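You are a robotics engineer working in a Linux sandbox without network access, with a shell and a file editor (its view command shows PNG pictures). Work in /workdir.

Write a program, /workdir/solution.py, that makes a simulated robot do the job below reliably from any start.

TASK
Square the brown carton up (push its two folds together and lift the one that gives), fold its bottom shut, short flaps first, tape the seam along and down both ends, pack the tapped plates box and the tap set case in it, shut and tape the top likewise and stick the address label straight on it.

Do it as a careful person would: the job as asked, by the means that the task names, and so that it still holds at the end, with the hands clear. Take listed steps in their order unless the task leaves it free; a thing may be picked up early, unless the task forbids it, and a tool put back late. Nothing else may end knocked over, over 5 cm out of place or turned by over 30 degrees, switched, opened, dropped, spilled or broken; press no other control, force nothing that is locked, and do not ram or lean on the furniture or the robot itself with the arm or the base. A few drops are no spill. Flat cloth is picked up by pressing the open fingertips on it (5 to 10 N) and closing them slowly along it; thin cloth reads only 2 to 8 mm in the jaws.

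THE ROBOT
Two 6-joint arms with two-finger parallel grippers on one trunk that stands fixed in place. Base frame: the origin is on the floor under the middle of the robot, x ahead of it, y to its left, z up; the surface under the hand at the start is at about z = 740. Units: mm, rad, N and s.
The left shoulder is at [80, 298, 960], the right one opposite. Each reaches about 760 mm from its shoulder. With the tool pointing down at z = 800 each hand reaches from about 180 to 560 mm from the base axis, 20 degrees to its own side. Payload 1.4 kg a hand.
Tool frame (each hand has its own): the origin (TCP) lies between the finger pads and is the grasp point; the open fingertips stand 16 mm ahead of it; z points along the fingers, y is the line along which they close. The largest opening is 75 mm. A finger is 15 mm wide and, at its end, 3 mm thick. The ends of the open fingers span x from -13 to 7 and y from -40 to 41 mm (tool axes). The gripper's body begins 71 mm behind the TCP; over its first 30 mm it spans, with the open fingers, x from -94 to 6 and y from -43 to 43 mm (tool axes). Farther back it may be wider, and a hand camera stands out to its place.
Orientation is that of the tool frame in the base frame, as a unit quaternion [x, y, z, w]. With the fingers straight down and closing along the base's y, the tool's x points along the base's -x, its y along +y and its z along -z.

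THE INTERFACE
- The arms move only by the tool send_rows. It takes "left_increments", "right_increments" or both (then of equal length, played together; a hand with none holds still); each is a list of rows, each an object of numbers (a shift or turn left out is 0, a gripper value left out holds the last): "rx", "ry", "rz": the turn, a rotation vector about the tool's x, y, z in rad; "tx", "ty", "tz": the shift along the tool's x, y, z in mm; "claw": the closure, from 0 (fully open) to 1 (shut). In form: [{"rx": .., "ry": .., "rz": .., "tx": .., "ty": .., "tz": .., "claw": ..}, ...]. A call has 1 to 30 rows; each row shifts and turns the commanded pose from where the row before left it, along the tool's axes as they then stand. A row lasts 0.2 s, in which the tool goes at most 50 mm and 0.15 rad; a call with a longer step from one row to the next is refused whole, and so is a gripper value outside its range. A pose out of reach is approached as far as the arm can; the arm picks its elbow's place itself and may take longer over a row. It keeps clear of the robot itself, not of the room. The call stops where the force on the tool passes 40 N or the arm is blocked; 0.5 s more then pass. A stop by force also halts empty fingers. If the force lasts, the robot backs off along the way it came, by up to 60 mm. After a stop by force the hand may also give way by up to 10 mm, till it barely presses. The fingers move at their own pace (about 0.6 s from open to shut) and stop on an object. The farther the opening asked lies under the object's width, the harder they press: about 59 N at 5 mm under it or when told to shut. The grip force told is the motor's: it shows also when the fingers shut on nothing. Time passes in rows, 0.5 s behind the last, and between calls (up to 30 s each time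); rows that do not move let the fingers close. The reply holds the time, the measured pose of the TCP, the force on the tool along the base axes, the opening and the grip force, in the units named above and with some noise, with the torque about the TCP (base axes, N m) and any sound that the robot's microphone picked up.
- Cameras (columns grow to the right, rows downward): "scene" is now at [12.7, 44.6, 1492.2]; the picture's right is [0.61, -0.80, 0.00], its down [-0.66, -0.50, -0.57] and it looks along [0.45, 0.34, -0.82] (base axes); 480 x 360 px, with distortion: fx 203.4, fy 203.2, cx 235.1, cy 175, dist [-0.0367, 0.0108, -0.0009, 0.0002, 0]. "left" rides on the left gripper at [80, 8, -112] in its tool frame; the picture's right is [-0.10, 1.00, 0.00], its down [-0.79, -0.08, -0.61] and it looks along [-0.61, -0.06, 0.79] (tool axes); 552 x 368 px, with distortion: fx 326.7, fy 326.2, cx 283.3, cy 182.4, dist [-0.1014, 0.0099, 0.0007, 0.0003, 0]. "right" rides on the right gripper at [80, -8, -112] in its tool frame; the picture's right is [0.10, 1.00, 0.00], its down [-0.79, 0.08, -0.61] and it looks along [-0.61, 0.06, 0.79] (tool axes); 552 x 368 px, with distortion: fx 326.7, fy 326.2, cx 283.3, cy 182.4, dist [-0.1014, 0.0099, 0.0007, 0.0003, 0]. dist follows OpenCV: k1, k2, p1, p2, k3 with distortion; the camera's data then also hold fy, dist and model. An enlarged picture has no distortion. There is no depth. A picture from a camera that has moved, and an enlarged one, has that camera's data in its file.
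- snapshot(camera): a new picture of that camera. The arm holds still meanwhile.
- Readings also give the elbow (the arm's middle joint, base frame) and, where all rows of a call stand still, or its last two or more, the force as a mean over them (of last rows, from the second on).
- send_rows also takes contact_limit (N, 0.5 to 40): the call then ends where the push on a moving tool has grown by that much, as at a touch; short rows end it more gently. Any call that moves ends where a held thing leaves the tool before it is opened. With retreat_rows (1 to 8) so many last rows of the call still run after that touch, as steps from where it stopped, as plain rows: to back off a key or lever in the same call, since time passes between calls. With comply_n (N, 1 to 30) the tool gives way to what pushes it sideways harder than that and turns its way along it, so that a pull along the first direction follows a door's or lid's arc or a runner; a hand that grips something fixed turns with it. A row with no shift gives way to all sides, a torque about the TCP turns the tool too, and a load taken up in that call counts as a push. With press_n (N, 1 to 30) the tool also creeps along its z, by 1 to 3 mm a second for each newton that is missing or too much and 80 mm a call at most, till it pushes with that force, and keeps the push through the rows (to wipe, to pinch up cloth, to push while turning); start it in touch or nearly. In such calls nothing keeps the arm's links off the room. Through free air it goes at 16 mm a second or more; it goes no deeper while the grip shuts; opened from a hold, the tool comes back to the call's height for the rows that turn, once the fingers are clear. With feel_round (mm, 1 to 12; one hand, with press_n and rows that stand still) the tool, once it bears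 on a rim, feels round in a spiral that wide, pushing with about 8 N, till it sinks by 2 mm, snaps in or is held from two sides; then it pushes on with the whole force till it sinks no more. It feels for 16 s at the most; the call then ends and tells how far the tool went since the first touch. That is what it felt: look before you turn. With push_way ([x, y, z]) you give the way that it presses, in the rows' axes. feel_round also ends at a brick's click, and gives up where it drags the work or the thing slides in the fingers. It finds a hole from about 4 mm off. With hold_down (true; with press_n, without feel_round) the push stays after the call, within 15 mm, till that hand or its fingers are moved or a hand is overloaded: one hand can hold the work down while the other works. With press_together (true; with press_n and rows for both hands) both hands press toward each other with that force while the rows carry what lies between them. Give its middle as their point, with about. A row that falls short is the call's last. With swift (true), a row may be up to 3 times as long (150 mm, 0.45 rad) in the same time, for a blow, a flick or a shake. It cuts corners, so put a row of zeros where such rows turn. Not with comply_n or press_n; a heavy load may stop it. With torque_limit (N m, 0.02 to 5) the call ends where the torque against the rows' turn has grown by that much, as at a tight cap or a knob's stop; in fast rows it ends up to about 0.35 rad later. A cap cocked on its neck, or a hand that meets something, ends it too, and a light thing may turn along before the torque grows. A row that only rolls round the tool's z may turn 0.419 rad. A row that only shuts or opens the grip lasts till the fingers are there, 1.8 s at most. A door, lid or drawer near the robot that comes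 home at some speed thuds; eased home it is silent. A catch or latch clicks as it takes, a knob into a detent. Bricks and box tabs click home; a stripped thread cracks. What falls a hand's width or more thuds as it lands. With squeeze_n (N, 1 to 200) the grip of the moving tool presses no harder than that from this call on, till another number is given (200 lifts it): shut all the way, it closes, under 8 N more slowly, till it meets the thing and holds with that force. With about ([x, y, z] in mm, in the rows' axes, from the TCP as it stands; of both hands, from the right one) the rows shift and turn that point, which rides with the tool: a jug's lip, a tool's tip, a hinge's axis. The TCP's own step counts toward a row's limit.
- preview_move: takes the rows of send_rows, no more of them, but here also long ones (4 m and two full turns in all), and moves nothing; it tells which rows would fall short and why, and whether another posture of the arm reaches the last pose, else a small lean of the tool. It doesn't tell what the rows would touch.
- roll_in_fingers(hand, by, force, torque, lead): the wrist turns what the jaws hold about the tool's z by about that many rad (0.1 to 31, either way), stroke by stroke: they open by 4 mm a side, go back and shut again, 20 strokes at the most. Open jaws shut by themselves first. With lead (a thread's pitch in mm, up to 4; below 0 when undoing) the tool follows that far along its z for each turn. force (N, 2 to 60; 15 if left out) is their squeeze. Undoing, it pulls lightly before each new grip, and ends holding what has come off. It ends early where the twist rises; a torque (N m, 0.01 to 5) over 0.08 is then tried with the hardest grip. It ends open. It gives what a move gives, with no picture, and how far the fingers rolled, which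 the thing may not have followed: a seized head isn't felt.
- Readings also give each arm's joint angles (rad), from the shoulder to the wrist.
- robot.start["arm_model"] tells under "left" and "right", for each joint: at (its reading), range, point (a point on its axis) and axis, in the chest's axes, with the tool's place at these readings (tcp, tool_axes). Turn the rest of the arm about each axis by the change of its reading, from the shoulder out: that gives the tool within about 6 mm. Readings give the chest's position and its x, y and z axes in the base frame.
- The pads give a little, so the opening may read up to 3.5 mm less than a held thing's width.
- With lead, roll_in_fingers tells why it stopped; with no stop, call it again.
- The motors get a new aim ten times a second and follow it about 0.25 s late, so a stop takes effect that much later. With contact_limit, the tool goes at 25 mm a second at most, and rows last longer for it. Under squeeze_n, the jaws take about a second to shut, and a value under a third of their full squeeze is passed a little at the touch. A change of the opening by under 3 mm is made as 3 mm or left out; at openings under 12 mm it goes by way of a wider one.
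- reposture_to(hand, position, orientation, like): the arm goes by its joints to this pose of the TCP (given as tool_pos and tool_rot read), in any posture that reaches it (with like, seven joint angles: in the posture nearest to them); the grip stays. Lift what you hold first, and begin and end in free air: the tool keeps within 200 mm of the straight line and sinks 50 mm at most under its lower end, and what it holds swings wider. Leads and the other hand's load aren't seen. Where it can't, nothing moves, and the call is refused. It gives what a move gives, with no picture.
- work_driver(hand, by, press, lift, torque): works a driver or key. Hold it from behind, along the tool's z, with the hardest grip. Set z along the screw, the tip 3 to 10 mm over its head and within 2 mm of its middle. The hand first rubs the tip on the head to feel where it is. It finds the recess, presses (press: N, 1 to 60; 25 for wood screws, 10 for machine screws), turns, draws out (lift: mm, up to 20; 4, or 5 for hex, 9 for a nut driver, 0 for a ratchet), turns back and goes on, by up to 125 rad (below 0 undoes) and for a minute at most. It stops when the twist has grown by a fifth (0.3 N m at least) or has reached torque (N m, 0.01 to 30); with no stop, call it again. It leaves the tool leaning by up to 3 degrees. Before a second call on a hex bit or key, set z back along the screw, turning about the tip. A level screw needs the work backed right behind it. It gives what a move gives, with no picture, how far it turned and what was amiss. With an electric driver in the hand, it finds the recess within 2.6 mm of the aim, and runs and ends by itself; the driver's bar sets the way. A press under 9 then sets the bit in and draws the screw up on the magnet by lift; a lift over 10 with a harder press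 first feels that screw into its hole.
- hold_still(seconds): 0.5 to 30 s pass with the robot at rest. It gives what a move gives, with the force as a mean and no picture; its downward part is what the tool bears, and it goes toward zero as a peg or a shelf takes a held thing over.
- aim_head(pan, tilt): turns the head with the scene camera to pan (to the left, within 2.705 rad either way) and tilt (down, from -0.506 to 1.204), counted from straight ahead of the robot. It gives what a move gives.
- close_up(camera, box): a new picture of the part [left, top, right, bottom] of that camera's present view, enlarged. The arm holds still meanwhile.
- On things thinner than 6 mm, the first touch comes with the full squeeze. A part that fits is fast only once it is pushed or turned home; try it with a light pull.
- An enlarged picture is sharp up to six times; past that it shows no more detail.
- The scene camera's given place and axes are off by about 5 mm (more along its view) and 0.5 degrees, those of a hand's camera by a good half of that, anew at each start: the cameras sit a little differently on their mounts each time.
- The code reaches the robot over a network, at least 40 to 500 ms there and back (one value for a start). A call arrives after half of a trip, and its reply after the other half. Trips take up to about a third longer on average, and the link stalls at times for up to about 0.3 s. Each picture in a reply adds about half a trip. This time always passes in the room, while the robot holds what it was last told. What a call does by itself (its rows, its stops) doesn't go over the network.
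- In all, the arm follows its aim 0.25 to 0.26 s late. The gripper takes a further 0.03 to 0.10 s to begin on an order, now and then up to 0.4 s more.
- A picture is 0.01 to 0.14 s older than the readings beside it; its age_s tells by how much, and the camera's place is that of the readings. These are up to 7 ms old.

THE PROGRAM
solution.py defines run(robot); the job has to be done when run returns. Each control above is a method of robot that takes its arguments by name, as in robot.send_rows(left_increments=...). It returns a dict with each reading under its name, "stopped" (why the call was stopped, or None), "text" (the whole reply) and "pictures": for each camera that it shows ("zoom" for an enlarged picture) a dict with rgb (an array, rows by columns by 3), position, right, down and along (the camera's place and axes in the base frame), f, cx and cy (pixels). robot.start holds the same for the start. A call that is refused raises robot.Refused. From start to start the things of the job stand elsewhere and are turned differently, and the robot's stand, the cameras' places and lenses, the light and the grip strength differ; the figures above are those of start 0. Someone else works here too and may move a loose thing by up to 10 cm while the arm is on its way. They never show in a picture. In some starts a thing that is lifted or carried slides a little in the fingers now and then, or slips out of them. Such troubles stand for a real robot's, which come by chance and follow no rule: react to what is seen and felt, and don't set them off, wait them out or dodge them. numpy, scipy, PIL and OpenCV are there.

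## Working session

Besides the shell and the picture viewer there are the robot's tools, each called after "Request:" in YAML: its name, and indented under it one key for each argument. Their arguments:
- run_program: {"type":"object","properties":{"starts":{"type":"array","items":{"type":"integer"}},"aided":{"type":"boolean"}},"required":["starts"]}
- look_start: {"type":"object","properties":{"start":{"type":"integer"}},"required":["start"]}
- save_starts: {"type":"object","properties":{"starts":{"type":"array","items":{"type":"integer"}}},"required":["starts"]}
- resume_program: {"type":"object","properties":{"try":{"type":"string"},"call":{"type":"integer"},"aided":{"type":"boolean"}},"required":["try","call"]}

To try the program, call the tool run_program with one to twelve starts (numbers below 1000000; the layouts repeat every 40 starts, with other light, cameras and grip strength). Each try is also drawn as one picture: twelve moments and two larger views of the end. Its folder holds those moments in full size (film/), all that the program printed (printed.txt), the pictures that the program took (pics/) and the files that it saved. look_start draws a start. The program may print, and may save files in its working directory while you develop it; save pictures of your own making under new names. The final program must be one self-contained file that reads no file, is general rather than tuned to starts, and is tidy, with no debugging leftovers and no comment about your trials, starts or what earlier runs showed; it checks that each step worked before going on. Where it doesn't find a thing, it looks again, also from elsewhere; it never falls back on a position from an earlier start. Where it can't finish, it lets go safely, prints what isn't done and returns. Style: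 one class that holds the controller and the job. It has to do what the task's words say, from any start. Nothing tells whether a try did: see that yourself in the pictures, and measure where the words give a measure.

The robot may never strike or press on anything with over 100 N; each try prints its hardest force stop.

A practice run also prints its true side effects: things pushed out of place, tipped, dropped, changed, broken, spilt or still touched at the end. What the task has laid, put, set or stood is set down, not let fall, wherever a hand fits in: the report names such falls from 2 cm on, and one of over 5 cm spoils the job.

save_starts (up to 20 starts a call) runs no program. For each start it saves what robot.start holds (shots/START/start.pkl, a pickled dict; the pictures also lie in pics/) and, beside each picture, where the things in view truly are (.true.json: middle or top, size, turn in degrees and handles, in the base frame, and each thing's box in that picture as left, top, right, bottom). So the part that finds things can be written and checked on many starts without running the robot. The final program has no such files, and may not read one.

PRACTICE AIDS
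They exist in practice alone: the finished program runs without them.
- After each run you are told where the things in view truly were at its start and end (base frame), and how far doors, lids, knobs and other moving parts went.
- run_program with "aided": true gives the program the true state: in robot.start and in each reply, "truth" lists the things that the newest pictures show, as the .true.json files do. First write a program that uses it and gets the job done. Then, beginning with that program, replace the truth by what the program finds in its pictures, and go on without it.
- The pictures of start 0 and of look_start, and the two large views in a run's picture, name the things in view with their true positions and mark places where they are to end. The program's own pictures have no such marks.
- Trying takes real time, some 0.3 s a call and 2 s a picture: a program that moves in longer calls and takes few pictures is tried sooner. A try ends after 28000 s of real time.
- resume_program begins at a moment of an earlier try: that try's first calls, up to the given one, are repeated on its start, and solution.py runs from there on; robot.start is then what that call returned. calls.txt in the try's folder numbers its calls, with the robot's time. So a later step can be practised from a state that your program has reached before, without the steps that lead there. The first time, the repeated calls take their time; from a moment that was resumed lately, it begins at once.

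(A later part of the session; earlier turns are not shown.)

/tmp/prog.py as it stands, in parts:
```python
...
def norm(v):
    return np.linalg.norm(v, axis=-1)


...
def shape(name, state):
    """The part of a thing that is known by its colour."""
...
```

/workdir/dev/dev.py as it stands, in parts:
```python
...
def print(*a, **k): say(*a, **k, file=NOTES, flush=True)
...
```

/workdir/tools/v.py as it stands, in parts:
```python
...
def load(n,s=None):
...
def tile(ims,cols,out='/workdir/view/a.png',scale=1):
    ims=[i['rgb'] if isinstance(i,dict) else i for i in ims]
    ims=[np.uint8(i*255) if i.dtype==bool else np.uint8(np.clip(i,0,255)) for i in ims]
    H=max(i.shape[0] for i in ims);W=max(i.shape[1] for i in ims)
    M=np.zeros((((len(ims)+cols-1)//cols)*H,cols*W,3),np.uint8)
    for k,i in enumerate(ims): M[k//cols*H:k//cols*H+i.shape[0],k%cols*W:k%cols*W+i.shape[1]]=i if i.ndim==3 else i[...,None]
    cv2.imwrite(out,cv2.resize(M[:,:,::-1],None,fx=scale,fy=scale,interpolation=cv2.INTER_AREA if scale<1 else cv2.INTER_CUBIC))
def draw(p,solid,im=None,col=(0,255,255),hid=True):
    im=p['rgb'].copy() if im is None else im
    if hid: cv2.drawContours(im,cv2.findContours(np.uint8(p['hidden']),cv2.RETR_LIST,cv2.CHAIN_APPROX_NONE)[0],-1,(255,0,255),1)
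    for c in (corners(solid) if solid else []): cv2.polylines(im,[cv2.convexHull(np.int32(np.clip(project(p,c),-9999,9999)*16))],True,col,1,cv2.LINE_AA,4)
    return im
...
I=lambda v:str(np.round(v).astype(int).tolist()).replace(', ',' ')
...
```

Request:
run_program:
  starts: [200,201,202,203,204,205,206,207,208,209]
  aided: true

```text
start 200: the program ran to its end; ended at 1030 s after 571 calls; force stops 0; side effects: tape gun on the floor; picture: runs/120_start200/film.png
truly, at the start (base frame, mm): brown carton middle [467.0, 84.0, 742.0], turned -106.0 degrees; tapped plates box middle [304.0, 335.0, 762.0], turned 59.0 degrees; brown carton inside top [429.0, 95.0, 813.0], turned -106.0 degrees; tap set case middle [484.0, 260.0, 754.0], turned 171.0 degrees; address label middle [638.0, 216.0, 815.0], turned -59.0 degrees; brown carton back bottom flap middle [350.0, -28.0, 751.0], turned to 0.0 degrees (shut 90.0, open 0.0); brown carton left bottom flap middle [401.0, 134.0, 748.0], turned to 0.0 degrees (shut 90.0, open 0.0); brown carton back wall middle [429.0, -51.0, 751.0], turned to 178.0 degrees (shut 90.0, open 0.0); brown carton front bottom flap middle [389.0, 106.0, 742.0], turned to 0.0 degrees (shut 90.0, open 0.0); brown carton left wall middle [475.0, 113.0, 748.0], turned to 2.0 degrees (shut 90.0, open 0.0); brown carton back top flap middle [507.0, -73.0, 751.0], turned to 0.0 degrees (shut 90.0, open 0.0); brown carton front top flap middle [545.0, 61.0, 742.0], turned to 0.0 degrees (shut 90.0, open 0.0); brown carton left top flap middle [550.0, 92.0, 748.0], turned to 0.0 degrees (shut 90.0, open 0.0); label feeder middle [660.0, 229.0, 777.0], turned -59.0 degrees; jig parts board middle [183.0, 615.0, 759.0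], turned 0.0 degrees
truly, at the end (base frame, mm): brown carton middle [375.0, -93.0, 856.0], turned -31.0 degrees; tapped plates box middle [449.0, 381.0, 762.0], turned 0.0 degrees; brown carton inside top [411.0, -31.0, 896.0], turned -31.0 degrees; tap set case middle [402.0, 461.0, 754.0], turned -180.0 degrees; address label middle [638.0, 216.0, 815.0], turned -59.0 degrees
truly, parts that move: brown carton back bottom flap turns from 90 (shut) to 0 (open) degrees: 0 at the start, -0.7 to 90.4 on the way, 90.3 at the end; brown carton left bottom flap turns from 90 (shut) to 0 (open) degrees: 0 at the start, -0.9 to 100.6 on the way, 90 at the end; brown carton back wall turns from 90 (shut) to 0 (open) degrees: 178 at the start, 45 to 178 on the way, 92.6 at the end; brown carton front bottom flap turns from 90 (shut) to 0 (open) degrees: 0 at the start, 0 to 90.4 on the way, 90.2 at the end; brown carton left wall turns from 90 (shut) to 0 (open) degrees: 2 at the start, 2 to 135 on the way, 87.4 at the end; brown carton back top flap turns from 90 (shut) to 0 (open) degrees: 0 at the start, -0.7 to 8.5 on the way, 0.1 at the end; brown carton front top flap turns from 90 (shut) to 0 (open) degrees: 0 at the start, -0.5 to 13 on the way, 1.1 at the end; brown carton left top flap turns from 90 (shut) to 0 (open) degrees: 0 at the start, 0 to 0 on the way, -0 at the end
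DONE []
ok | 1/0.0 [ 252   52 1089] y-34 t89 STALE FAIL

start 201: the program ran to its end; ended at 1224 s after 955 calls; force stops 0; side effects: none; picture: runs/120_start201/film.png
truly, at the start (base frame, mm): brown carton middle [423.0, -47.0, 742.0], turned -80.0 degrees; tapped plates box middle [333.0, 189.0, 762.0], turned -58.0 degrees; brown carton inside top [384.0, -54.0, 813.0], turned -80.0 degrees; tap set case middle [476.0, 280.0, 754.0], turned -118.0 degrees; address label middle [607.0, 229.0, 815.0], turned -92.0 degrees; brown carton left bottom flap middle [342.0, -31.0, 748.0], turned to 0.0 degrees (shut 90.0, open 0.0); brown carton front bottom flap middle [343.0, -61.0, 742.0], turned to 0.0 degrees (shut 90.0, open 0.0); brown carton left wall middle [418.0, -18.0, 748.0], turned to 2.0 degrees (shut 90.0, open 0.0); brown carton back bottom flap middle [366.0, -199.0, 751.0], turned to 0.0 degrees (shut 90.0, open 0.0); brown carton back wall middle [446.0, -185.0, 751.0], turned to 178.0 degrees (shut 90.0, open 0.0); brown carton left top flap middle [495.0, -5.0, 748.0], turned to 0.0 degrees (shut 90.0, open 0.0); brown carton front top flap middle [503.0, -34.0, 742.0], turned to 0.0 degrees (shut 90.0, open 0.0); brown carton back top flap middle [527.0, -172.0, 751.0], turned to 0.0 degrees (shut 90.0, open 0.0); red tape gun middle [431.0, -356.0, 769.0], turned 13.0 degrees; label feeder middle [633.0, 227.0, 777.0], turned -92.0 degrees; leaflet middle [695.0, -73.0, 873.0], turned -91.0 degrees
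truly, at the end (base frame, mm): brown carton middle [362.0, -98.0, 856.0], turned -32.0 degrees; tapped plates box middle [359.0, 502.0, 762.0], turned 1.0 degrees; brown carton inside top [400.0, -37.0, 896.0], turned -32.0 degrees; tap set case middle [356.0, 381.0, 754.0], turned -179.0 degrees; address label middle [607.0, 229.0, 815.0], turned -92.0 degrees
truly, parts that move: brown carton left bottom flap turns from 90 (shut) to 0 (open) degrees: 0 at the start, -1.8 to 100.1 on the way, 90 at the end; brown carton front bottom flap turns from 90 (shut) to 0 (open) degrees: 0 at the start, 0 to 90.4 on the way, 90.3 at the end; brown carton left wall turns from 90 (shut) to 0 (open) degrees: 2 at the start, 2 to 135 on the way, 88.3 at the end; brown carton back bottom flap turns from 90 (shut) to 0 (open) degrees: 0 at the start, 0 to 90.4 on the way, 90.3 at the end; brown carton back wall turns from 90 (shut) to 0 (open) degrees: 178 at the start, 45 to 178 on the way, 91.7 at the end; brown carton left top flap turns from 90 (shut) to 0 (open) degrees: 0 at the start, 0 to 0.4 on the way, 0.4 at the end; brown carton front top flap turns from 90 (shut) to 0 (open) degrees: 0 at the start, -0.6 to 10.5 on the way, 0.9 at the end; brown carton back top flap turns from 90 (shut) to 0 (open) degrees: 0 at the start, -1.3 to 4.4 on the way, -0.3 at the end
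DONE []
ok | 1/0.6 [ 579 -283  789] y113 t90 ok | 0/0.6 [ 441 -268  769] y76 t0 ok | 1/0.5 [561 -50 789] y84 t90 STALE FAIL

start 202: the program ran to its end; ended at 868 s after 509 calls; force stops 0; side effects: tape gun is still touched; picture: runs/120_start202/film.png
truly, at the start (base frame, mm): brown carton middle [378.0, -17.0, 742.0], turned -93.0 degrees; tapped plates box middle [326.0, 169.0, 762.0], turned -92.0 degrees; brown carton inside top [339.0, -15.0, 813.0], turned -93.0 degrees; tap set case middle [424.0, 304.0, 754.0], turned -127.0 degrees; address label middle [584.0, 254.0, 815.0], turned -79.0 degrees; brown carton back bottom flap middle [289.0, -153.0, 751.0], turned to 0.0 degrees (shut 90.0, open 0.0); brown carton back wall middle [371.0, -157.0, 751.0], turned to 178.0 degrees (shut 90.0, open 0.0); brown carton front bottom flap middle [297.0, -13.0, 742.0], turned to 0.0 degrees (shut 90.0, open 0.0); brown carton left bottom flap middle [302.0, 17.0, 748.0], turned to 0.0 degrees (shut 90.0, open 0.0); brown carton left wall middle [380.0, 13.0, 748.0], turned to 2.0 degrees (shut 90.0, open 0.0); brown carton back top flap middle [452.0, -161.0, 751.0], turned to 0.0 degrees (shut 90.0, open 0.0); brown carton front top flap middle [459.0, -22.0, 742.0], turned to 0.0 degrees (shut 90.0, open 0.0); brown carton left top flap middle [457.0, 9.0, 748.0], turned to 0.0 degrees (shut 90.0, open 0.0); label feeder middle [610.0, 259.0, 777.0], turned -79.0 degrees; red tape gun middle [451.0, -382.0, 769.0], turned 12.0 degrees; leaflet middle [688.0, -75.0, 873.0], turned -90.0 degrees
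truly, at the end (base frame, mm): brown carton middle [370.0, -105.0, 856.0], turned -29.0 degrees; tapped plates box middle [368.0, 501.0, 762.0], turned 0.0 degrees; brown carton inside top [405.0, -42.0, 896.0], turned -29.0 degrees; tap set case middle [366.0, 381.0, 754.0], turned -180.0 degrees; address label middle [584.0, 254.0, 815.0], turned -79.0 degrees; red tape gun middle [302.0, -543.0, 1553.0], turned -42.0 degrees
truly, parts that move: brown carton back bottom flap turns from 90 (shut) to 0 (open) degrees: 0 at the start, 0 to 90.4 on the way, 90.3 at the end; brown carton back wall turns from 90 (shut) to 0 (open) degrees: 178 at the start, 45 to 178 on the way, 91.3 at the end; brown carton front bottom flap turns from 90 (shut) to 0 (open) degrees: 0 at the start, 0 to 90.4 on the way, 90.3 at the end; brown carton left bottom flap turns from 90 (shut) to 0 (open) degrees: 0 at the start, -1.3 to 99.6 on the way, 90 at the end; brown carton left wall turns from 90 (shut) to 0 (open) degrees: 2 at the start, 2 to 135 on the way, 88.7 at the end; brown carton back top flap turns from 90 (shut) to 0 (open) degrees: 0 at the start, -1.2 to 7.1 on the way, -1 at the end; brown carton front top flap turns from 90 (shut) to 0 (open) degrees: 0 at the start, -1.4 to 9.3 on the way, 1.9 at the end; brown carton left top flap turns from 90 (shut) to 0 (open) degrees: 0 at the start, 0 to 0 on the way, 0 at the end
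DONE []
experiment:2174 tries:2151 carry:2173 put:1320 travel:1047 play:2141 play:921 call:2135 call:1983 call:874 call:68 _answer:54 Refused('the rows must be a list of 1 to 30 entries')

start 203: the program ran to its end; ended at 1196 s after 585 calls; force stops 0; side effects: tape gun on the floor; picture: runs/120_start203/film.png
truly, at the start (base frame, mm): brown carton middle [389.0, -120.0, 742.0], turned -83.0 degrees; tapped plates box middle [368.0, 230.0, 762.0], turned 86.0 degrees; brown carton inside top [349.0, -125.0, 813.0], turned -83.0 degrees; tap set case middle [467.0, 98.0, 754.0], turned -8.0 degrees; address label middle [495.0, 268.0, 815.0], turned -94.0 degrees; brown carton left bottom flap middle [308.0, -100.0, 748.0], turned to 0.0 degrees (shut 90.0, open 0.0); brown carton front bottom flap middle [308.0, -130.0, 742.0], turned to 0.0 degrees (shut 90.0, open 0.0); brown carton left wall middle [385.0, -90.0, 748.0], turned to 2.0 degrees (shut 90.0, open 0.0); label feeder middle [521.0, 266.0, 777.0], turned -94.0 degrees; brown carton left top flap middle [462.0, -81.0, 748.0], turned to 0.0 degrees (shut 90.0, open 0.0); brown carton back bottom flap middle [325.0, -269.0, 751.0], turned to 0.0 degrees (shut 90.0, open 0.0); brown carton front top flap middle [469.0, -110.0, 742.0], turned to 0.0 degrees (shut 90.0, open 0.0); brown carton back wall middle [406.0, -259.0, 751.0], turned to 178.0 degrees (shut 90.0, open 0.0); brown carton back top flap middle [486.0, -249.0, 751.0], turned to 0.0 degrees (shut 90.0, open 0.0); leaflet middle [687.0, -67.0, 873.0], turned -90.0 degrees; red tape gun middle [488.0, -427.0, 769.0], turned 9.0 degrees
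truly, at the end (base frame, mm): brown carton middle [367.0, -90.0, 856.0], turned -30.0 degrees; tapped plates box middle [368.0, 230.0, 762.0], turned 86.0 degrees; brown carton inside top [402.0, -27.0, 896.0], turned -30.0 degrees; tap set case middle [357.0, 421.0, 754.0], turned -2.0 degrees; address label middle [495.0, 268.0, 815.0], turned -94.0 degrees
truly, parts that move: brown carton left bottom flap turns from 90 (shut) to 0 (open) degrees: 0 at the start, -1.2 to 100.9 on the way, 91 at the end; brown carton front bottom flap turns from 90 (shut) to 0 (open) degrees: 0 at the start, 0 to 90.5 on the way, 90.5 at the end; brown carton left wall turns from 90 (shut) to 0 (open) degrees: 2 at the start, 2 to 135 on the way, 87.3 at the end; brown carton left top flap turns from 90 (shut) to 0 (open) degrees: 0 at the start, 0 to 0 on the way, -0 at the end; brown carton back bottom flap turns from 90 (shut) to 0 (open) degrees: 0 at the start, 0 to 90.6 on the way, 90.5 at the end; brown carton front top flap turns from 90 (shut) to 0 (open) degrees: 0 at the start, -0.3 to 10.8 on the way, 0.6 at the end; brown carton back wall turns from 90 (shut) to 0 (open) degrees: 178 at the start, 45 to 178 on the way, 92.7 at the end; brown carton back top flap turns from 90 (shut) to 0 (open) degrees: 0 at the start, -0.9 to 6.4 on the way, 1 at the end
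DONE []
ok | 0/0.2 [ 480 -386  769] y77 t0 ok | 1/0.2 [ 236   59 1095] y-33 t90 STALE FAIL

start 204: the program ran to its end; ended at 1548 s after 1045 calls; force stops 1, the hardest at 42 N; side effects: tape gun on the floor; picture: runs/120_start204/film.png
truly, at the start (base frame, mm): brown carton middle [361.0, 48.0, 742.0], turned -57.0 degrees; tapped plates box middle [264.0, 300.0, 762.0], turned 23.0 degrees; brown carton inside top [327.0, 27.0, 813.0], turned -57.0 degrees; tap set case middle [441.0, 233.0, 754.0], turned 19.0 degrees; address label middle [570.0, 259.0, 815.0], turned -96.0 degrees; brown carton left bottom flap middle [279.0, 32.0, 748.0], turned to 0.0 degrees (shut 90.0, open 0.0); brown carton front bottom flap middle [292.0, 5.0, 742.0], turned to 0.0 degrees (shut 90.0, open 0.0); brown carton left wall middle [344.0, 74.0, 748.0], turned to 2.0 degrees (shut 90.0, open 0.0); brown carton back bottom flap middle [367.0, -113.0, 751.0], turned to 0.0 degrees (shut 90.0, open 0.0); brown carton back wall middle [436.0, -70.0, 751.0], turned to 178.0 degrees (shut 90.0, open 0.0); brown carton left top flap middle [410.0, 115.0, 748.0], turned to 0.0 degrees (shut 90.0, open 0.0); brown carton front top flap middle [429.0, 92.0, 742.0], turned to 0.0 degrees (shut 90.0, open 0.0); brown carton back top flap middle [504.0, -26.0, 751.0], turned to 0.0 degrees (shut 90.0, open 0.0); label feeder middle [596.0, 256.0, 777.0], turned -96.0 degrees; knurled thumb nut middle [103.0, 558.0, 773.0], turned 0.0 degrees; jig parts board middle [133.0, 615.0, 759.0], turned 0.0 degrees
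truly, at the end (base frame, mm): brown carton middle [311.0, -111.0, 856.0], turned -35.0 degrees; tapped plates box middle [370.0, 498.0, 762.0], turned 0.0 degrees; brown carton inside top [352.0, -52.0, 896.0], turned -35.0 degrees; tap set case middle [362.0, 378.0, 754.0], turned 0.0 degrees; address label middle [570.0, 259.0, 815.0], turned -96.0 degrees
truly, parts that move: brown carton left bottom flap turns from 90 (shut) to 0 (open) degrees: 0 at the start, -0.8 to 100.8 on the way, 89.9 at the end; brown carton front bottom flap turns from 90 (shut) to 0 (open) degrees: 0 at the start, 0 to 90.4 on the way, 90.3 at the end; brown carton left wall turns from 90 (shut) to 0 (open) degrees: 2 at the start, 2 to 135 on the way, 89 at the end; brown carton back bottom flap turns from 90 (shut) to 0 (open) degrees: 0 at the start, 0 to 90.4 on the way, 90.2 at the end; brown carton back wall turns from 90 (shut) to 0 (open) degrees: 178 at the start, 45 to 178 on the way, 91 at the end; brown carton left top flap turns from 90 (shut) to 0 (open) degrees: 0 at the start, 0 to 0 on the way, 0 at the end; brown carton front top flap turns from 90 (shut) to 0 (open) degrees: 0 at the start, -0.2 to 19.3 on the way, 6.5 at the end; brown carton back top flap turns from 90 (shut) to 0 (open) degrees: 0 at the start, -4.1 to 7.3 on the way, -0.3 at the end
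DONE []
ok | 1/0.4 [ 629 -380  769] y149 t0 ok | 0/0.0 [ 398 -415  769] y64 t0 ok | 0/0.7 [ 517 -260  769] y104 t0 ok | 0/0.4 [ 384 -410  808] y50 t1 STALE FAIL

start 205: the program ran to its end; ended at 905 s after 588 calls; force stops 0; side effects: tape gun on the floor; picture: runs/120_start205/film.png
truly, at the start (base frame, mm): brown carton middle [443.0, -65.0, 742.0], turned -84.0 degrees; tapped plates box middle [319.0, 178.0, 762.0], turned 157.0 degrees; brown carton inside top [404.0, -69.0, 813.0], turned -84.0 degrees; tap set case middle [498.0, 132.0, 754.0], turned 133.0 degrees; address label middle [625.0, 240.0, 815.0], turned -73.0 degrees; brown carton left bottom flap middle [363.0, -44.0, 748.0], turned to 0.0 degrees (shut 90.0, open 0.0); brown carton front bottom flap middle [363.0, -74.0, 742.0], turned to 0.0 degrees (shut 90.0, open 0.0); brown carton back bottom flap middle [378.0, -213.0, 751.0], turned to 0.0 degrees (shut 90.0, open 0.0); brown carton left wall middle [440.0, -35.0, 748.0], turned to 2.0 degrees (shut 90.0, open 0.0); brown carton back wall middle [459.0, -204.0, 751.0], turned to 178.0 degrees (shut 90.0, open 0.0); brown carton left top flap middle [517.0, -26.0, 748.0], turned to 0.0 degrees (shut 90.0, open 0.0); brown carton front top flap middle [524.0, -56.0, 742.0], turned to 0.0 degrees (shut 90.0, open 0.0); brown carton back top flap middle [540.0, -195.0, 751.0], turned to 0.0 degrees (shut 90.0, open 0.0); label feeder middle [650.0, 247.0, 777.0], turned -73.0 degrees; red tape gun middle [478.0, -390.0, 769.0], turned 6.0 degrees; knurled thumb nut middle [153.0, 508.0, 773.0], turned 0.0 degrees
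truly, at the end (base frame, mm): brown carton middle [369.0, -106.0, 856.0], turned -32.0 degrees; tapped plates box middle [370.0, 498.0, 762.0], turned -180.0 degrees; brown carton inside top [406.0, -45.0, 896.0], turned -32.0 degrees; tap set case middle [369.0, 337.0, 754.0], turned 180.0 degrees; address label middle [625.0, 240.0, 815.0], turned -73.0 degrees
truly, parts that move: brown carton left bottom flap turns from 90 (shut) to 0 (open) degrees: 0 at the start, -1 to 101.3 on the way, 90.2 at the end; brown carton front bottom flap turns from 90 (shut) to 0 (open) degrees: 0 at the start, 0 to 90.5 on the way, 90.5 at the end; brown carton back bottom flap turns from 90 (shut) to 0 (open) degrees: 0 at the start, 0 to 90.4 on the way, 90.3 at the end; brown carton left wall turns from 90 (shut) to 0 (open) degrees: 2 at the start, 2 to 135 on the way, 87.4 at the end; brown carton back wall turns from 90 (shut) to 0 (open) degrees: 178 at the start, 45 to 178 on the way, 92.6 at the end; brown carton left top flap turns from 90 (shut) to 0 (open) degrees: 0 at the start, 0 to 0 on the way, 0 at the end; brown carton front top flap turns from 90 (shut) to 0 (open) degrees: 0 at the start, -1.5 to 10.2 on the way, 1.8 at the end; brown carton back top flap turns from 90 (shut) to 0 (open) degrees: 0 at the start, -1.5 to 4.9 on the way, -1 at the end
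DONE ['7#361 stopped in row 1 (right hand): the held thing']
ok | 1/0.3 [ 247   61 1096] y-35 t89 STALE FAIL

start 206: the program ran to its end; ended at 1134 s after 593 calls; force stops 0; side effects: tape gun on the floor; picture: runs/120_start206/film.png
truly, at the start (base frame, mm): brown carton middle [438.0, -6.0, 742.0], turned -116.0 degrees; tapped plates box middle [354.0, 160.0, 762.0], turned 7.0 degrees; brown carton inside top [402.0, 11.0, 813.0], turned -116.0 degrees; tap set case middle [444.0, 295.0, 754.0], turned 121.0 degrees; address label middle [560.0, 257.0, 815.0], turned -104.0 degrees; brown carton back bottom flap middle [303.0, -97.0, 751.0], turned to 0.0 degrees (shut 90.0, open 0.0); brown carton back wall middle [377.0, -132.0, 751.0], turned to 178.0 degrees (shut 90.0, open 0.0); brown carton front bottom flap middle [364.0, 29.0, 742.0], turned to 0.0 degrees (shut 90.0, open 0.0); brown carton left bottom flap middle [381.0, 55.0, 748.0], turned to 0.0 degrees (shut 90.0, open 0.0); brown carton left wall middle [451.0, 21.0, 748.0], turned to 2.0 degrees (shut 90.0, open 0.0); brown carton back top flap middle [450.0, -168.0, 751.0], turned to 0.0 degrees (shut 90.0, open 0.0); brown carton front top flap middle [511.0, -42.0, 742.0], turned to 0.0 degrees (shut 90.0, open 0.0); brown carton left top flap middle [520.0, -13.0, 748.0], turned to 0.0 degrees (shut 90.0, open 0.0); label feeder middle [586.0, 251.0, 777.0], turned -104.0 degrees; red tape gun middle [434.0, -356.0, 769.0], turned 8.0 degrees; leaflet middle [691.0, -80.0, 873.0], turned -90.0 degrees
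truly, at the end (base frame, mm): brown carton middle [373.0, -111.0, 856.0], turned -29.0 degrees; tapped plates box middle [364.0, 498.0, 762.0], turned 0.0 degrees; brown carton inside top [408.0, -49.0, 896.0], turned -29.0 degrees; tap set case middle [444.0, 295.0, 754.0], turned 121.0 degrees; address label middle [560.0, 257.0, 815.0], turned -104.0 degrees
truly, parts that move: brown carton back bottom flap turns from 90 (shut) to 0 (open) degrees: 0 at the start, -0.1 to 90.4 on the way, 90.3 at the end; brown carton back wall turns from 90 (shut) to 0 (open) degrees: 178 at the start, 45 to 178 on the way, 91.4 at the end; brown carton front bottom flap turns from 90 (shut) to 0 (open) degrees: 0 at the start, 0 to 90.4 on the way, 90.3 at the end; brown carton left bottom flap turns from 90 (shut) to 0 (open) degrees: 0 at the start, -1.7 to 99.9 on the way, 90 at the end; brown carton left wall turns from 90 (shut) to 0 (open) degrees: 2 at the start, 2 to 135 on the way, 88.6 at the end; brown carton back top flap turns from 90 (shut) to 0 (open) degrees: 0 at the start, 0 to 9.4 on the way, 0.3 at the end; brown carton front top flap turns from 90 (shut) to 0 (open) degrees: 0 at the start, 0 to 11.6 on the way, 1.5 at the end; brown carton left top flap turns from 90 (shut) to 0 (open) degrees: 0 at the start, 0 to 0.2 on the way, 0.2 at the end
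DONE []
ok | 1/1.0 [ 401 -429  769] y49 t0 ok | 1/0.2 [ 238   58 1094] y-34 t89 STALE FAIL

start 207: the program ran to its end; ended at 1248 s after 623 calls; force stops 0; side effects: tape gun on the floor; picture: runs/120_start207/film.png
truly, at the start (base frame, mm): brown carton middle [401.0, -75.0, 742.0], turned -66.0 degrees; tapped plates box middle [383.0, 286.0, 762.0], turned -43.0 degrees; brown carton inside top [365.0, -91.0, 813.0], turned -66.0 degrees; tap set case middle [412.0, 140.0, 754.0], turned 93.0 degrees; address label middle [622.0, 166.0, 815.0], turned -92.0 degrees; brown carton left bottom flap middle [318.0, -79.0, 748.0], turned to 0.0 degrees (shut 90.0, open 0.0); brown carton front bottom flap middle [327.0, -108.0, 742.0], turned to 0.0 degrees (shut 90.0, open 0.0); brown carton left wall middle [389.0, -47.0, 748.0], turned to 2.0 degrees (shut 90.0, open 0.0); brown carton back bottom flap middle [384.0, -236.0, 751.0], turned to 0.0 degrees (shut 90.0, open 0.0); brown carton left top flap middle [459.0, -15.0, 748.0], turned to 0.0 degrees (shut 90.0, open 0.0); brown carton back wall middle [458.0, -202.0, 751.0], turned to 178.0 degrees (shut 90.0, open 0.0); brown carton front top flap middle [475.0, -41.0, 742.0], turned to 0.0 degrees (shut 90.0, open 0.0); brown carton back top flap middle [533.0, -169.0, 751.0], turned to 0.0 degrees (shut 90.0, open 0.0); label feeder middle [648.0, 165.0, 777.0], turned -92.0 degrees; red tape gun middle [489.0, -437.0, 769.0], turned 10.0 degrees; leaflet middle [719.0, -126.0, 873.0], turned -92.0 degrees
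truly, at the end (base frame, mm): brown carton middle [385.0, -67.0, 856.0], turned -32.0 degrees; brown carton inside top [423.0, -6.0, 896.0], turned -32.0 degrees; tap set case middle [363.0, 342.0, 754.0], turned 180.0 degrees; address label middle [622.0, 166.0, 815.0], turned -92.0 degrees
truly, parts that move: brown carton left bottom flap turns from 90 (shut) to 0 (open) degrees: 0 at the start, -1 to 101.2 on the way, 90.1 at the end; brown carton front bottom flap turns from 90 (shut) to 0 (open) degrees: 0 at the start, 0 to 90.4 on the way, 90.3 at the end; brown carton left wall turns from 90 (shut) to 0 (open) degrees: 2 at the start, 2 to 135 on the way, 87.3 at the end; brown carton back bottom flap turns from 90 (shut) to 0 (open) degrees: 0 at the start, -0.3 to 90.6 on the way, 90.4 at the end; brown carton left top flap turns from 90 (shut) to 0 (open) degrees: 0 at the start, -0.1 to 0 on the way, -0.1 at the end; brown carton back wall turns from 90 (shut) to 0 (open) degrees: 178 at the start, 45 to 178 on the way, 92.7 at the end; brown carton front top flap turns from 90 (shut) to 0 (open) degrees: 0 at the start, -1.4 to 7.9 on the way, 0.3 at the end; brown carton back top flap turns from 90 (shut) to 0 (open) degrees: 0 at the start, -0.6 to 8.5 on the way, 0.6 at the end
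DONE []
ok | 0/0.1 [ 453 -441  769] y56 t0 ok | 1/0.5 [ 240   48 1096] y-31 t90 STALE FAIL

start 208: the program ran to its end; ended at 1370 s after 1095 calls; force stops 0; side effects: none; picture: runs/120_start208/film.png
truly, at the start (base frame, mm): brown carton middle [465.0, -12.0, 742.0], turned -78.0 degrees; tapped plates box middle [410.0, 183.0, 762.0], turned -92.0 degrees; brown carton inside top [426.0, -20.0, 813.0], turned -78.0 degrees; tap set case middle [519.0, 269.0, 754.0], turned 76.0 degrees; address label middle [623.0, 200.0, 815.0], turned -76.0 degrees; brown carton left bottom flap middle [383.0, 1.0, 748.0], turned to 0.0 degrees (shut 90.0, open 0.0); brown carton front bottom flap middle [385.0, -29.0, 742.0], turned to 0.0 degrees (shut 90.0, open 0.0); brown carton back bottom flap middle [414.0, -166.0, 751.0], turned to 0.0 degrees (shut 90.0, open 0.0); thick washer middle [213.0, 451.0, 774.0], turned 0.0 degrees; brown carton left wall middle [459.0, 17.0, 748.0], turned to 2.0 degrees (shut 90.0, open 0.0); brown carton back wall middle [494.0, -149.0, 751.0], turned to 178.0 degrees (shut 90.0, open 0.0); brown carton left top flap middle [534.0, 33.0, 748.0], turned to 0.0 degrees (shut 90.0, open 0.0); brown carton front top flap middle [544.0, 5.0, 742.0], turned to 0.0 degrees (shut 90.0, open 0.0); label feeder middle [648.0, 206.0, 777.0], turned -76.0 degrees; brown carton back top flap middle [573.0, -132.0, 751.0], turned to 0.0 degrees (shut 90.0, open 0.0); jig parts board middle [183.0, 565.0, 759.0], turned 0.0 degrees
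truly, at the end (base frame, mm): brown carton middle [377.0, -92.0, 856.0], turned -30.0 degrees; tapped plates box middle [368.0, 501.0, 762.0], turned 1.0 degrees; brown carton inside top [413.0, -30.0, 896.0], turned -30.0 degrees; tap set case middle [519.0, 269.0, 754.0], turned 76.0 degrees; address label middle [623.0, 200.0, 815.0], turned -76.0 degrees
truly, parts that move: brown carton left bottom flap turns from 90 (shut) to 0 (open) degrees: 0 at the start, -1 to 101.1 on the way, 90 at the end; brown carton front bottom flap turns from 90 (shut) to 0 (open) degrees: 0 at the start, 0 to 90.4 on the way, 90.4 at the end; brown carton back bottom flap turns from 90 (shut) to 0 (open) degrees: 0 at the start, 0 to 90.4 on the way, 90.3 at the end; brown carton left wall turns from 90 (shut) to 0 (open) degrees: 2 at the start, 2 to 135 on the way, 87.3 at the end; brown carton back wall turns from 90 (shut) to 0 (open) degrees: 178 at the start, 45 to 178 on the way, 92.7 at the end; brown carton left top flap turns from 90 (shut) to 0 (open) degrees: 0 at the start, 0 to 0 on the way, 0 at the end; brown carton front top flap turns from 90 (shut) to 0 (open) degrees: 0 at the start, -1 to 8 on the way, 0.9 at the end; brown carton back top flap turns from 90 (shut) to 0 (open) degrees: 0 at the start, -0.1 to 7.2 on the way, 0.5 at the end
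DONE []
ok | 1/0.6 [ 611 -281  789] y97 t90 STALE ok | 1/0.7 [ 515 -336  789] y70 t90 FAIL

start 209: the program ran to its end; ended at 946 s after 635 calls; force stops 0; side effects: tape gun on the floor; picture: runs/120_start209/film.png
truly, at the start (base frame, mm): brown carton middle [415.0, -1.0, 742.0], turned -78.0 degrees; tapped plates box middle [341.0, 169.0, 762.0], turned -154.0 degrees; brown carton inside top [376.0, -9.0, 813.0], turned -78.0 degrees; tap set case middle [483.0, 289.0, 754.0], turned 62.0 degrees; address label middle [600.0, 253.0, 815.0], turned -74.0 degrees; brown carton left bottom flap middle [333.0, 12.0, 748.0], turned to 0.0 degrees (shut 90.0, open 0.0); brown carton front bottom flap middle [335.0, -18.0, 742.0], turned to 0.0 degrees (shut 90.0, open 0.0); brown carton left wall middle [408.0, 29.0, 748.0], turned to 2.0 degrees (shut 90.0, open 0.0); brown carton back bottom flap middle [365.0, -155.0, 751.0], turned to 0.0 degrees (shut 90.0, open 0.0); brown carton back wall middle [445.0, -138.0, 751.0], turned to 178.0 degrees (shut 90.0, open 0.0); brown carton left top flap middle [484.0, 45.0, 748.0], turned to 0.0 degrees (shut 90.0, open 0.0); brown carton front top flap middle [494.0, 16.0, 742.0], turned to 0.0 degrees (shut 90.0, open 0.0); brown carton back top flap middle [524.0, -120.0, 751.0], turned to 0.0 degrees (shut 90.0, open 0.0); label feeder middle [625.0, 261.0, 777.0], turned -74.0 degrees; thick washer middle [103.0, 501.0, 774.0], turned 0.0 degrees; leaflet middle [685.0, -57.0, 873.0], turned -92.0 degrees
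truly, at the end (base frame, mm): brown carton middle [363.0, -93.0, 856.0], turned -31.0 degrees; tapped plates box middle [359.0, 500.0, 762.0], turned 180.0 degrees; brown carton inside top [400.0, -31.0, 896.0], turned -31.0 degrees; tap set case middle [483.0, 289.0, 754.0], turned 62.0 degrees; address label middle [600.0, 253.0, 815.0], turned -74.0 degrees
truly, parts that move: brown carton left bottom flap turns from 90 (shut) to 0 (open) degrees: 0 at the start, -0.7 to 100.5 on the way, 90 at the end; brown carton front bottom flap turns from 90 (shut) to 0 (open) degrees: 0 at the start, 0 to 90.4 on the way, 90.3 at the end; brown carton left wall turns from 90 (shut) to 0 (open) degrees: 2 at the start, 2 to 135 on the way, 88.1 at the end; brown carton back bottom flap turns from 90 (shut) to 0 (open) degrees: 0 at the start, 0 to 90.4 on the way, 90.3 at the end; brown carton back wall turns from 90 (shut) to 0 (open) degrees: 178 at the start, 45 to 178 on the way, 91.9 at the end; brown carton left top flap turns from 90 (shut) to 0 (open) degrees: 0 at the start, 0 to 0 on the way, -0 at the end; brown carton front top flap turns from 90 (shut) to 0 (open) degrees: 0 at the start, -0.8 to 8.1 on the way, 1.2 at the end; brown carton back top flap turns from 90 (shut) to 0 (open) degrees: 0 at the start, -0.8 to 7.3 on the way, -0.7 at the end
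DONE []
ok | 0/0.6 [ 637 -353  769] y153 t0 STALE ok | 1/0.0 [ 234   60 1095] y-33 t90 STALE FAIL
```

```bash
cd /workdir; for s in 201 204 208; do echo == $s; sed -n '/^ready/,$p' runs/120_start$s/notes.txt | cut -c1-200 | tail -9; done; python3 tools/lat.py 120; cat > tools/gp.py <<'E'
exec(open('/workdir/tools/v.py').read())
import matplotlib; matplotlib.use('Agg')
E
python3 -c "import matplotlib" 2>&1 | tail -1
```

```text
== 201
drop 1 #611 | 0/0.6 [ 441 -268  769] y76 t0 [384.5 -32.5 856. ] yaw 53 tilt 90 wall [] [90, 90, 90, 91] STALE
ready True #622 [384.5 -32.5 856. ] yaw 53 tilt 90 wall [88.3] [90, 90, 90, 91] STALE
  #625 ['carry', 'put', 'travel']  ['heard: thud']
  #627 carry:2173 put:1320 travel:1047 play:2141 play:927 (right hand) held thing left on purpose
drop 2 #637 | 1/0.5 [561 -50 789] y84 t90 STALE [355.5 -60.5 856. ] yaw 39 tilt 90 wall [88.3] [90, 90, 90, 91] STALE
  #791 ready:2161 take_gun:1716 find_gun:1691 the gun does not come to lie right
  #940 ready:2161 take_gun:1716 find_gun:1691 the gun does not come to lie right
ready False #950 [401.5 -38.  856. ] yaw 58 tilt 90 wall [] [90, 90, 90, 91] STALE
calls 955 pics 468 cpu 157
== 204
  #598 ['tries', 'carry', 'travel']  ['heard: thud, thud']
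  #600 carry:2170 travel:1047 play:2141 play:927 (right hand) held thing left on purpose
drop 3 #610 | 0/0.4 [ 384 -410  808] y50 t1 STALE [375. -38. 856.] yaw 59 tilt 90 wall [] [90, 90, 90, 92] STALE
  #889 ready:2161 take_gun:1716 find_gun:1691 the gun does not come to lie right
  #1028 ['find_gun', 'drag', 'move'] stopped in row 4 (right hand): the force on the tool passed its limit at 42 N (the readings are from after the []
  #1028 ready:2161 take_gun:1716 find_gun:1686 drag:1300 move:939 play:2141 play:927 stopped in row 4 (right hand): the force on the tool passed 
  #1030 ['tries', 'let_go', 'grip']  ["right hand out of reach, approached as far as the arm can: row 1 (row 1: the arm can't take that pose from this posture; short by 0.0 mm and 0.052 rad"]
ready False #1040 [353.  -52.5 856. ] yaw 55 tilt 90 wall [89.0] [90, 90, 90, 92] STALE
calls 1045 pics 489 cpu 168
== 208
ready True #494 [401.  -31.5 856. ] yaw 52 tilt 90 wall [] [90, 90, 90, 93] STALE
  #498 ['carry', 'put', 'travel']  ['heard: thud']
  #500 carry:2173 put:1320 travel:1047 play:2141 play:927 (right hand) held thing left on purpose
drop 1 #510 | 1/0.7 [ 515 -336  789] y70 t90 [392.5 -15.  856. ] yaw 59 tilt 90 wall [] [90, 90, 90, 93] STALE
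  #846 ready:2161 take_gun:1716 find_gun:1691 the gun does not come to lie right
  there? gun right False [-83.2 -78.  -17. ] 0.70 pic 497
  #1080 ready:2161 take_gun:1723 pick:1255 approach:1172 find:1147 the gun is not to be seen
ready False #1090 [415.5 -31.5 856. ] yaw 60 tilt 90 wall [] [90, 90, 90, 93] STALE
calls 1095 pics 513 cpu 180
120_start200#382 -103:-6(+4) -64:-0(+6) 25:+1(+8) 78:-4(+5) 112:-3(-1) 115:-4(+2)
120_start201#371 -105:+7(+5) -63:+8(+5) 26:+10(+7) 77:+6(+4) 105:+12(+4) 108:+12(+8)
120_start202#405 -104:-1(+4) -62:-0(+3) 26:+1(+5) 78:-3(+2) 104:+5(+5) 107:+6(+9)
120_start203#366 -100:-5(+4) -64:-3(+4) 25:-4(+5) 76:-9(+2) 108:-5(+2) 111:-3(+6)
120_start204#401 -104:-1(+4) -64:+1(+4) 25:+4(+4) 77:-0(+1) 104:+7(+7) 108:+7(+9)
120_start205#410 -104:-1(+4) -64:+1(+5) 26:+3(+5) 79:-2(+3) 107:+4(+3) 111:+5(+7)
120_start206#365 -103:+6(+4) -66:+7(+4) 24:+11(+8) 78:+4(+2) 105:+5(+2) 108:+10(+7)
120_start207#400 -104:+1(+5) -62:+3(+5) 26:+5(+6) 79:+2(+3) 106:+5(+3) 108:+7(+7)
120_start208#368 -103:+0(+4) -62:+2(+5) 28:+4(+8) 80:+1(+6) 108:-1(+1) 110:+1(+5)
120_start209#364 -105:+8(+6) -64:+7(+5) 23:+10(+7) 77:+5(+4) 106:+9(+7) 109:+9(+8)
ModuleNotFoundError: No module named 'matplotlib'
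```

```bash
cd /workdir && ./show find spot && cat > tools/gp.py <<'E'
exec(open('/workdir/tools/v.py').read())
run=int(sys.argv[1]);ims=[]
for a in sys.argv[2:]:
    s,k=map(int,a.split(':'));D=load(run,s);old=None
    for i,l in enumerate(D['log']):
        n=i+1+D['offset']
        if n<k: continue
        g=[t for t in l.get('truth') or [] if 'gun' in t['name']]
        if g and (old is None or norm(np.subtract(g[0]['centre'],old))>8):
            old=g[0]['centre'];print(s,n,l['who'][-3:-1],I(old),g[0]['yaw'],g[0]['tilt'],I(g[0]['handles'][0]))
    P=[q for q in D['pics'] if q['n']>k and any(x[0]=='gun' for x in q.get('spots',[]))]
    print([(q['n'],I(b[1]),round(float(b[2]),2)) for q in P[:22] for b in [max(q['spots'],key=lambda x:x[2])] if b[2]>.65])
    q=max(P[:22],key=lambda q:max(x[2] for x in q['spots']));ims+=[P[0]['rgb'],draw(q,shape('gun',max(q['spots'],key=lambda x:x[2])[1]))]
tile([cv2.resize(i,(480,360)) for i in ims[::2]+ims[1::2]],len(ims)//2)
E
python3 tools/gp.py 120 201:637 204:598 208:510
```

```text
    def find(self, name, forms=None, freedom=()):
        """Seeks a thing where it should be, then all over the table and from several turns of the head.
        A lying carton has nearly the outline of a standing one, so its shading decides between those."""
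        def credit(picture, state):
            if name in ITEMS and norm(state[3:]) < 13:
                return 0.06 if gap(balls_of(shape(name, state)), self.obstacles(name)) > -10 else -0.1
            return shading_fit(picture, carton_solid(state)) if shaded else 0

        def closely(states, favour=0):
            picture = self.view(corners(shape(name, states[0])))
            seen = [self.spot(name, picture, state, (20, 20, 10), freedom) for state in states]
            return [(state, fit, fit + favour + credit(picture, state)) for state, fit in seen if fit > 0.7]

        self.stand_clear()
        middle, span, _ = SOUGHT[name]
        forms = forms or [self.things.get(name, middle)[3:]]
        shaded = name == 'carton' and len({rest[0] for rest in forms}) > 1
        found = closely([np.r_[self.things[name][:3], rest] for rest in forms], 0.05) if name in self.things else []
        for pan, enough in ((0, 0.88 + shaded), (0.35, 0.8), (-0.3, 0.8)):
            if any(fit > enough for _, fit, _ in found):
                break
            self.turn_head(pan)
            overview = self.overview()
            for rest in forms:
                seen = [self.spot(name, overview, np.r_[middle[:3] + UP * span * sector, rest], vec(1, 1, 0.25) * span)
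                        for sector in (-0.75, -0.25, 0.25, 0.75)]
                for state, _ in sorted(seen, key=lambda pair: -pair[1])[:2]:
                    state[2] = middle[2] + wrapped(state[2] - middle[2], 360 if name == 'gun' else 180)
                    found += closely([state])
        self.turn_head(0)
        if not found:
            raise RuntimeError(f'the {name} is not to be seen')
        self.things[name] = max(found, key=lambda sight: sight[2])[0]
        return self.things[name]

    def spot(self, name, picture, middle, span, freedom=()):
        """A thing's state from a picture, within a span round the middle, and how well it fits."""
        shows_tape = name == 'gun' and on_edge(middle)  # which has much the colour of the carton
        others = ('carton', 'leaflet') if shows_tape else SOUGHT[name][2]
        alike = sum((bulk(other, self.things[other]) for other in others if other in self.things), [])
        hidden = picture['hidden'] | silhouette(picture, alike)
        if name == 'carton':
            hidden |= discs(picture, self.misleading, 4)
        picture = dict(picture, hidden=hidden)
        solid = shape(name, np.r_[0, 0, 0, middle[3:]])
        if name == 'tapped plates box':
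            for other in ('carton', 'tap set case'):
                picture['rgb'] = picture['rgb'] * ~colour_mask(picture, other, self.grey)[..., None]
        if name in ('leaflet', 'label', 'tapped plates box'):
            state, fit = find_bright(picture, solid[0], middle, span)
            return np.r_[state, middle[3:]], fit + 0.25
        mask = colour_mask(picture, name, self.grey)
        if shows_tape:
            mask |= colour_mask(picture, 'carton', self.grey)
        guesses = [np.r_[find_coloured(picture, mask, solid, middle[:3], span), middle[3:]]] + [middle] * int(span[0] < 30)
        return max((fit_outline(picture, mask, lambda state: shape(name, state), guess, np.r_[30, 30, 15, freedom])
                    for guess in guesses), key=lambda pair: pair[1])

201 639 ['shove', 'approach'] [561 -50 789] 84.0 90 [551 -143 772]
[(672, '[533 -3 210 90]', 0.76), (673, '[586 15 199 -90]', 0.99), (674, '[585 16 19 -90]', 0.98), (675, '[551 2 206 90]', 0.97), (676, '[568 10 202 90]', 0.99)]
[]
208 510 ['let_go', 'stand_clear'] [515 -336 789] 70.0 90 [483 -424 772]
208 514 ['shove', 'approach'] [524 -310 807] 71.0 90 [494 -396 833]
208 516 ['at_work', 'shove'] [518 -323 797] 69.0 90 [483 -411 798]
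208 517 ['at_work', 'shove'] [504 -357 789] 68.0 90 [470 -444 772]
208 559 ['find_gun', 'drag'] [457 -336 789] 68.0 90 [422 -423 772]
208 616 ['find_gun', 'drag'] [404 -306 789] 67.0 90 [368 -393 772]
208 673 ['find_gun', 'drag'] [354 -275 789] 67.0 90 [317 -361 772]
208 730 ['find_gun', 'drag'] [422 -293 789] 67.0 90 [385 -379 772]
208 787 ['find_gun', 'drag'] [371 -260 789] 66.0 90 [334 -345 772]
208 844 ['find_gun', 'drag'] [440 -280 789] 66.0 90 [402 -366 772]
208 910 ['find_gun', 'drag'] [509 -303 789] 66.0 90 [471 -388 772]
208 947 ['find_gun', 'drag'] [464 -272 789] 66.0 90 [427 -357 772]
208 1004 ['find_gun', 'drag'] [534 -293 789] 66.0 90 [496 -379 772]
208 1041 ['find_gun', 'drag'] [488 -262 789] 66.0 90 [450 -348 772]
[(545, '[506 -330 69 -90]', 0.72), (546, '[505 -332 69 -90]', 0.81), (547, '[505 -331 69 -90]', 0.8)]
```

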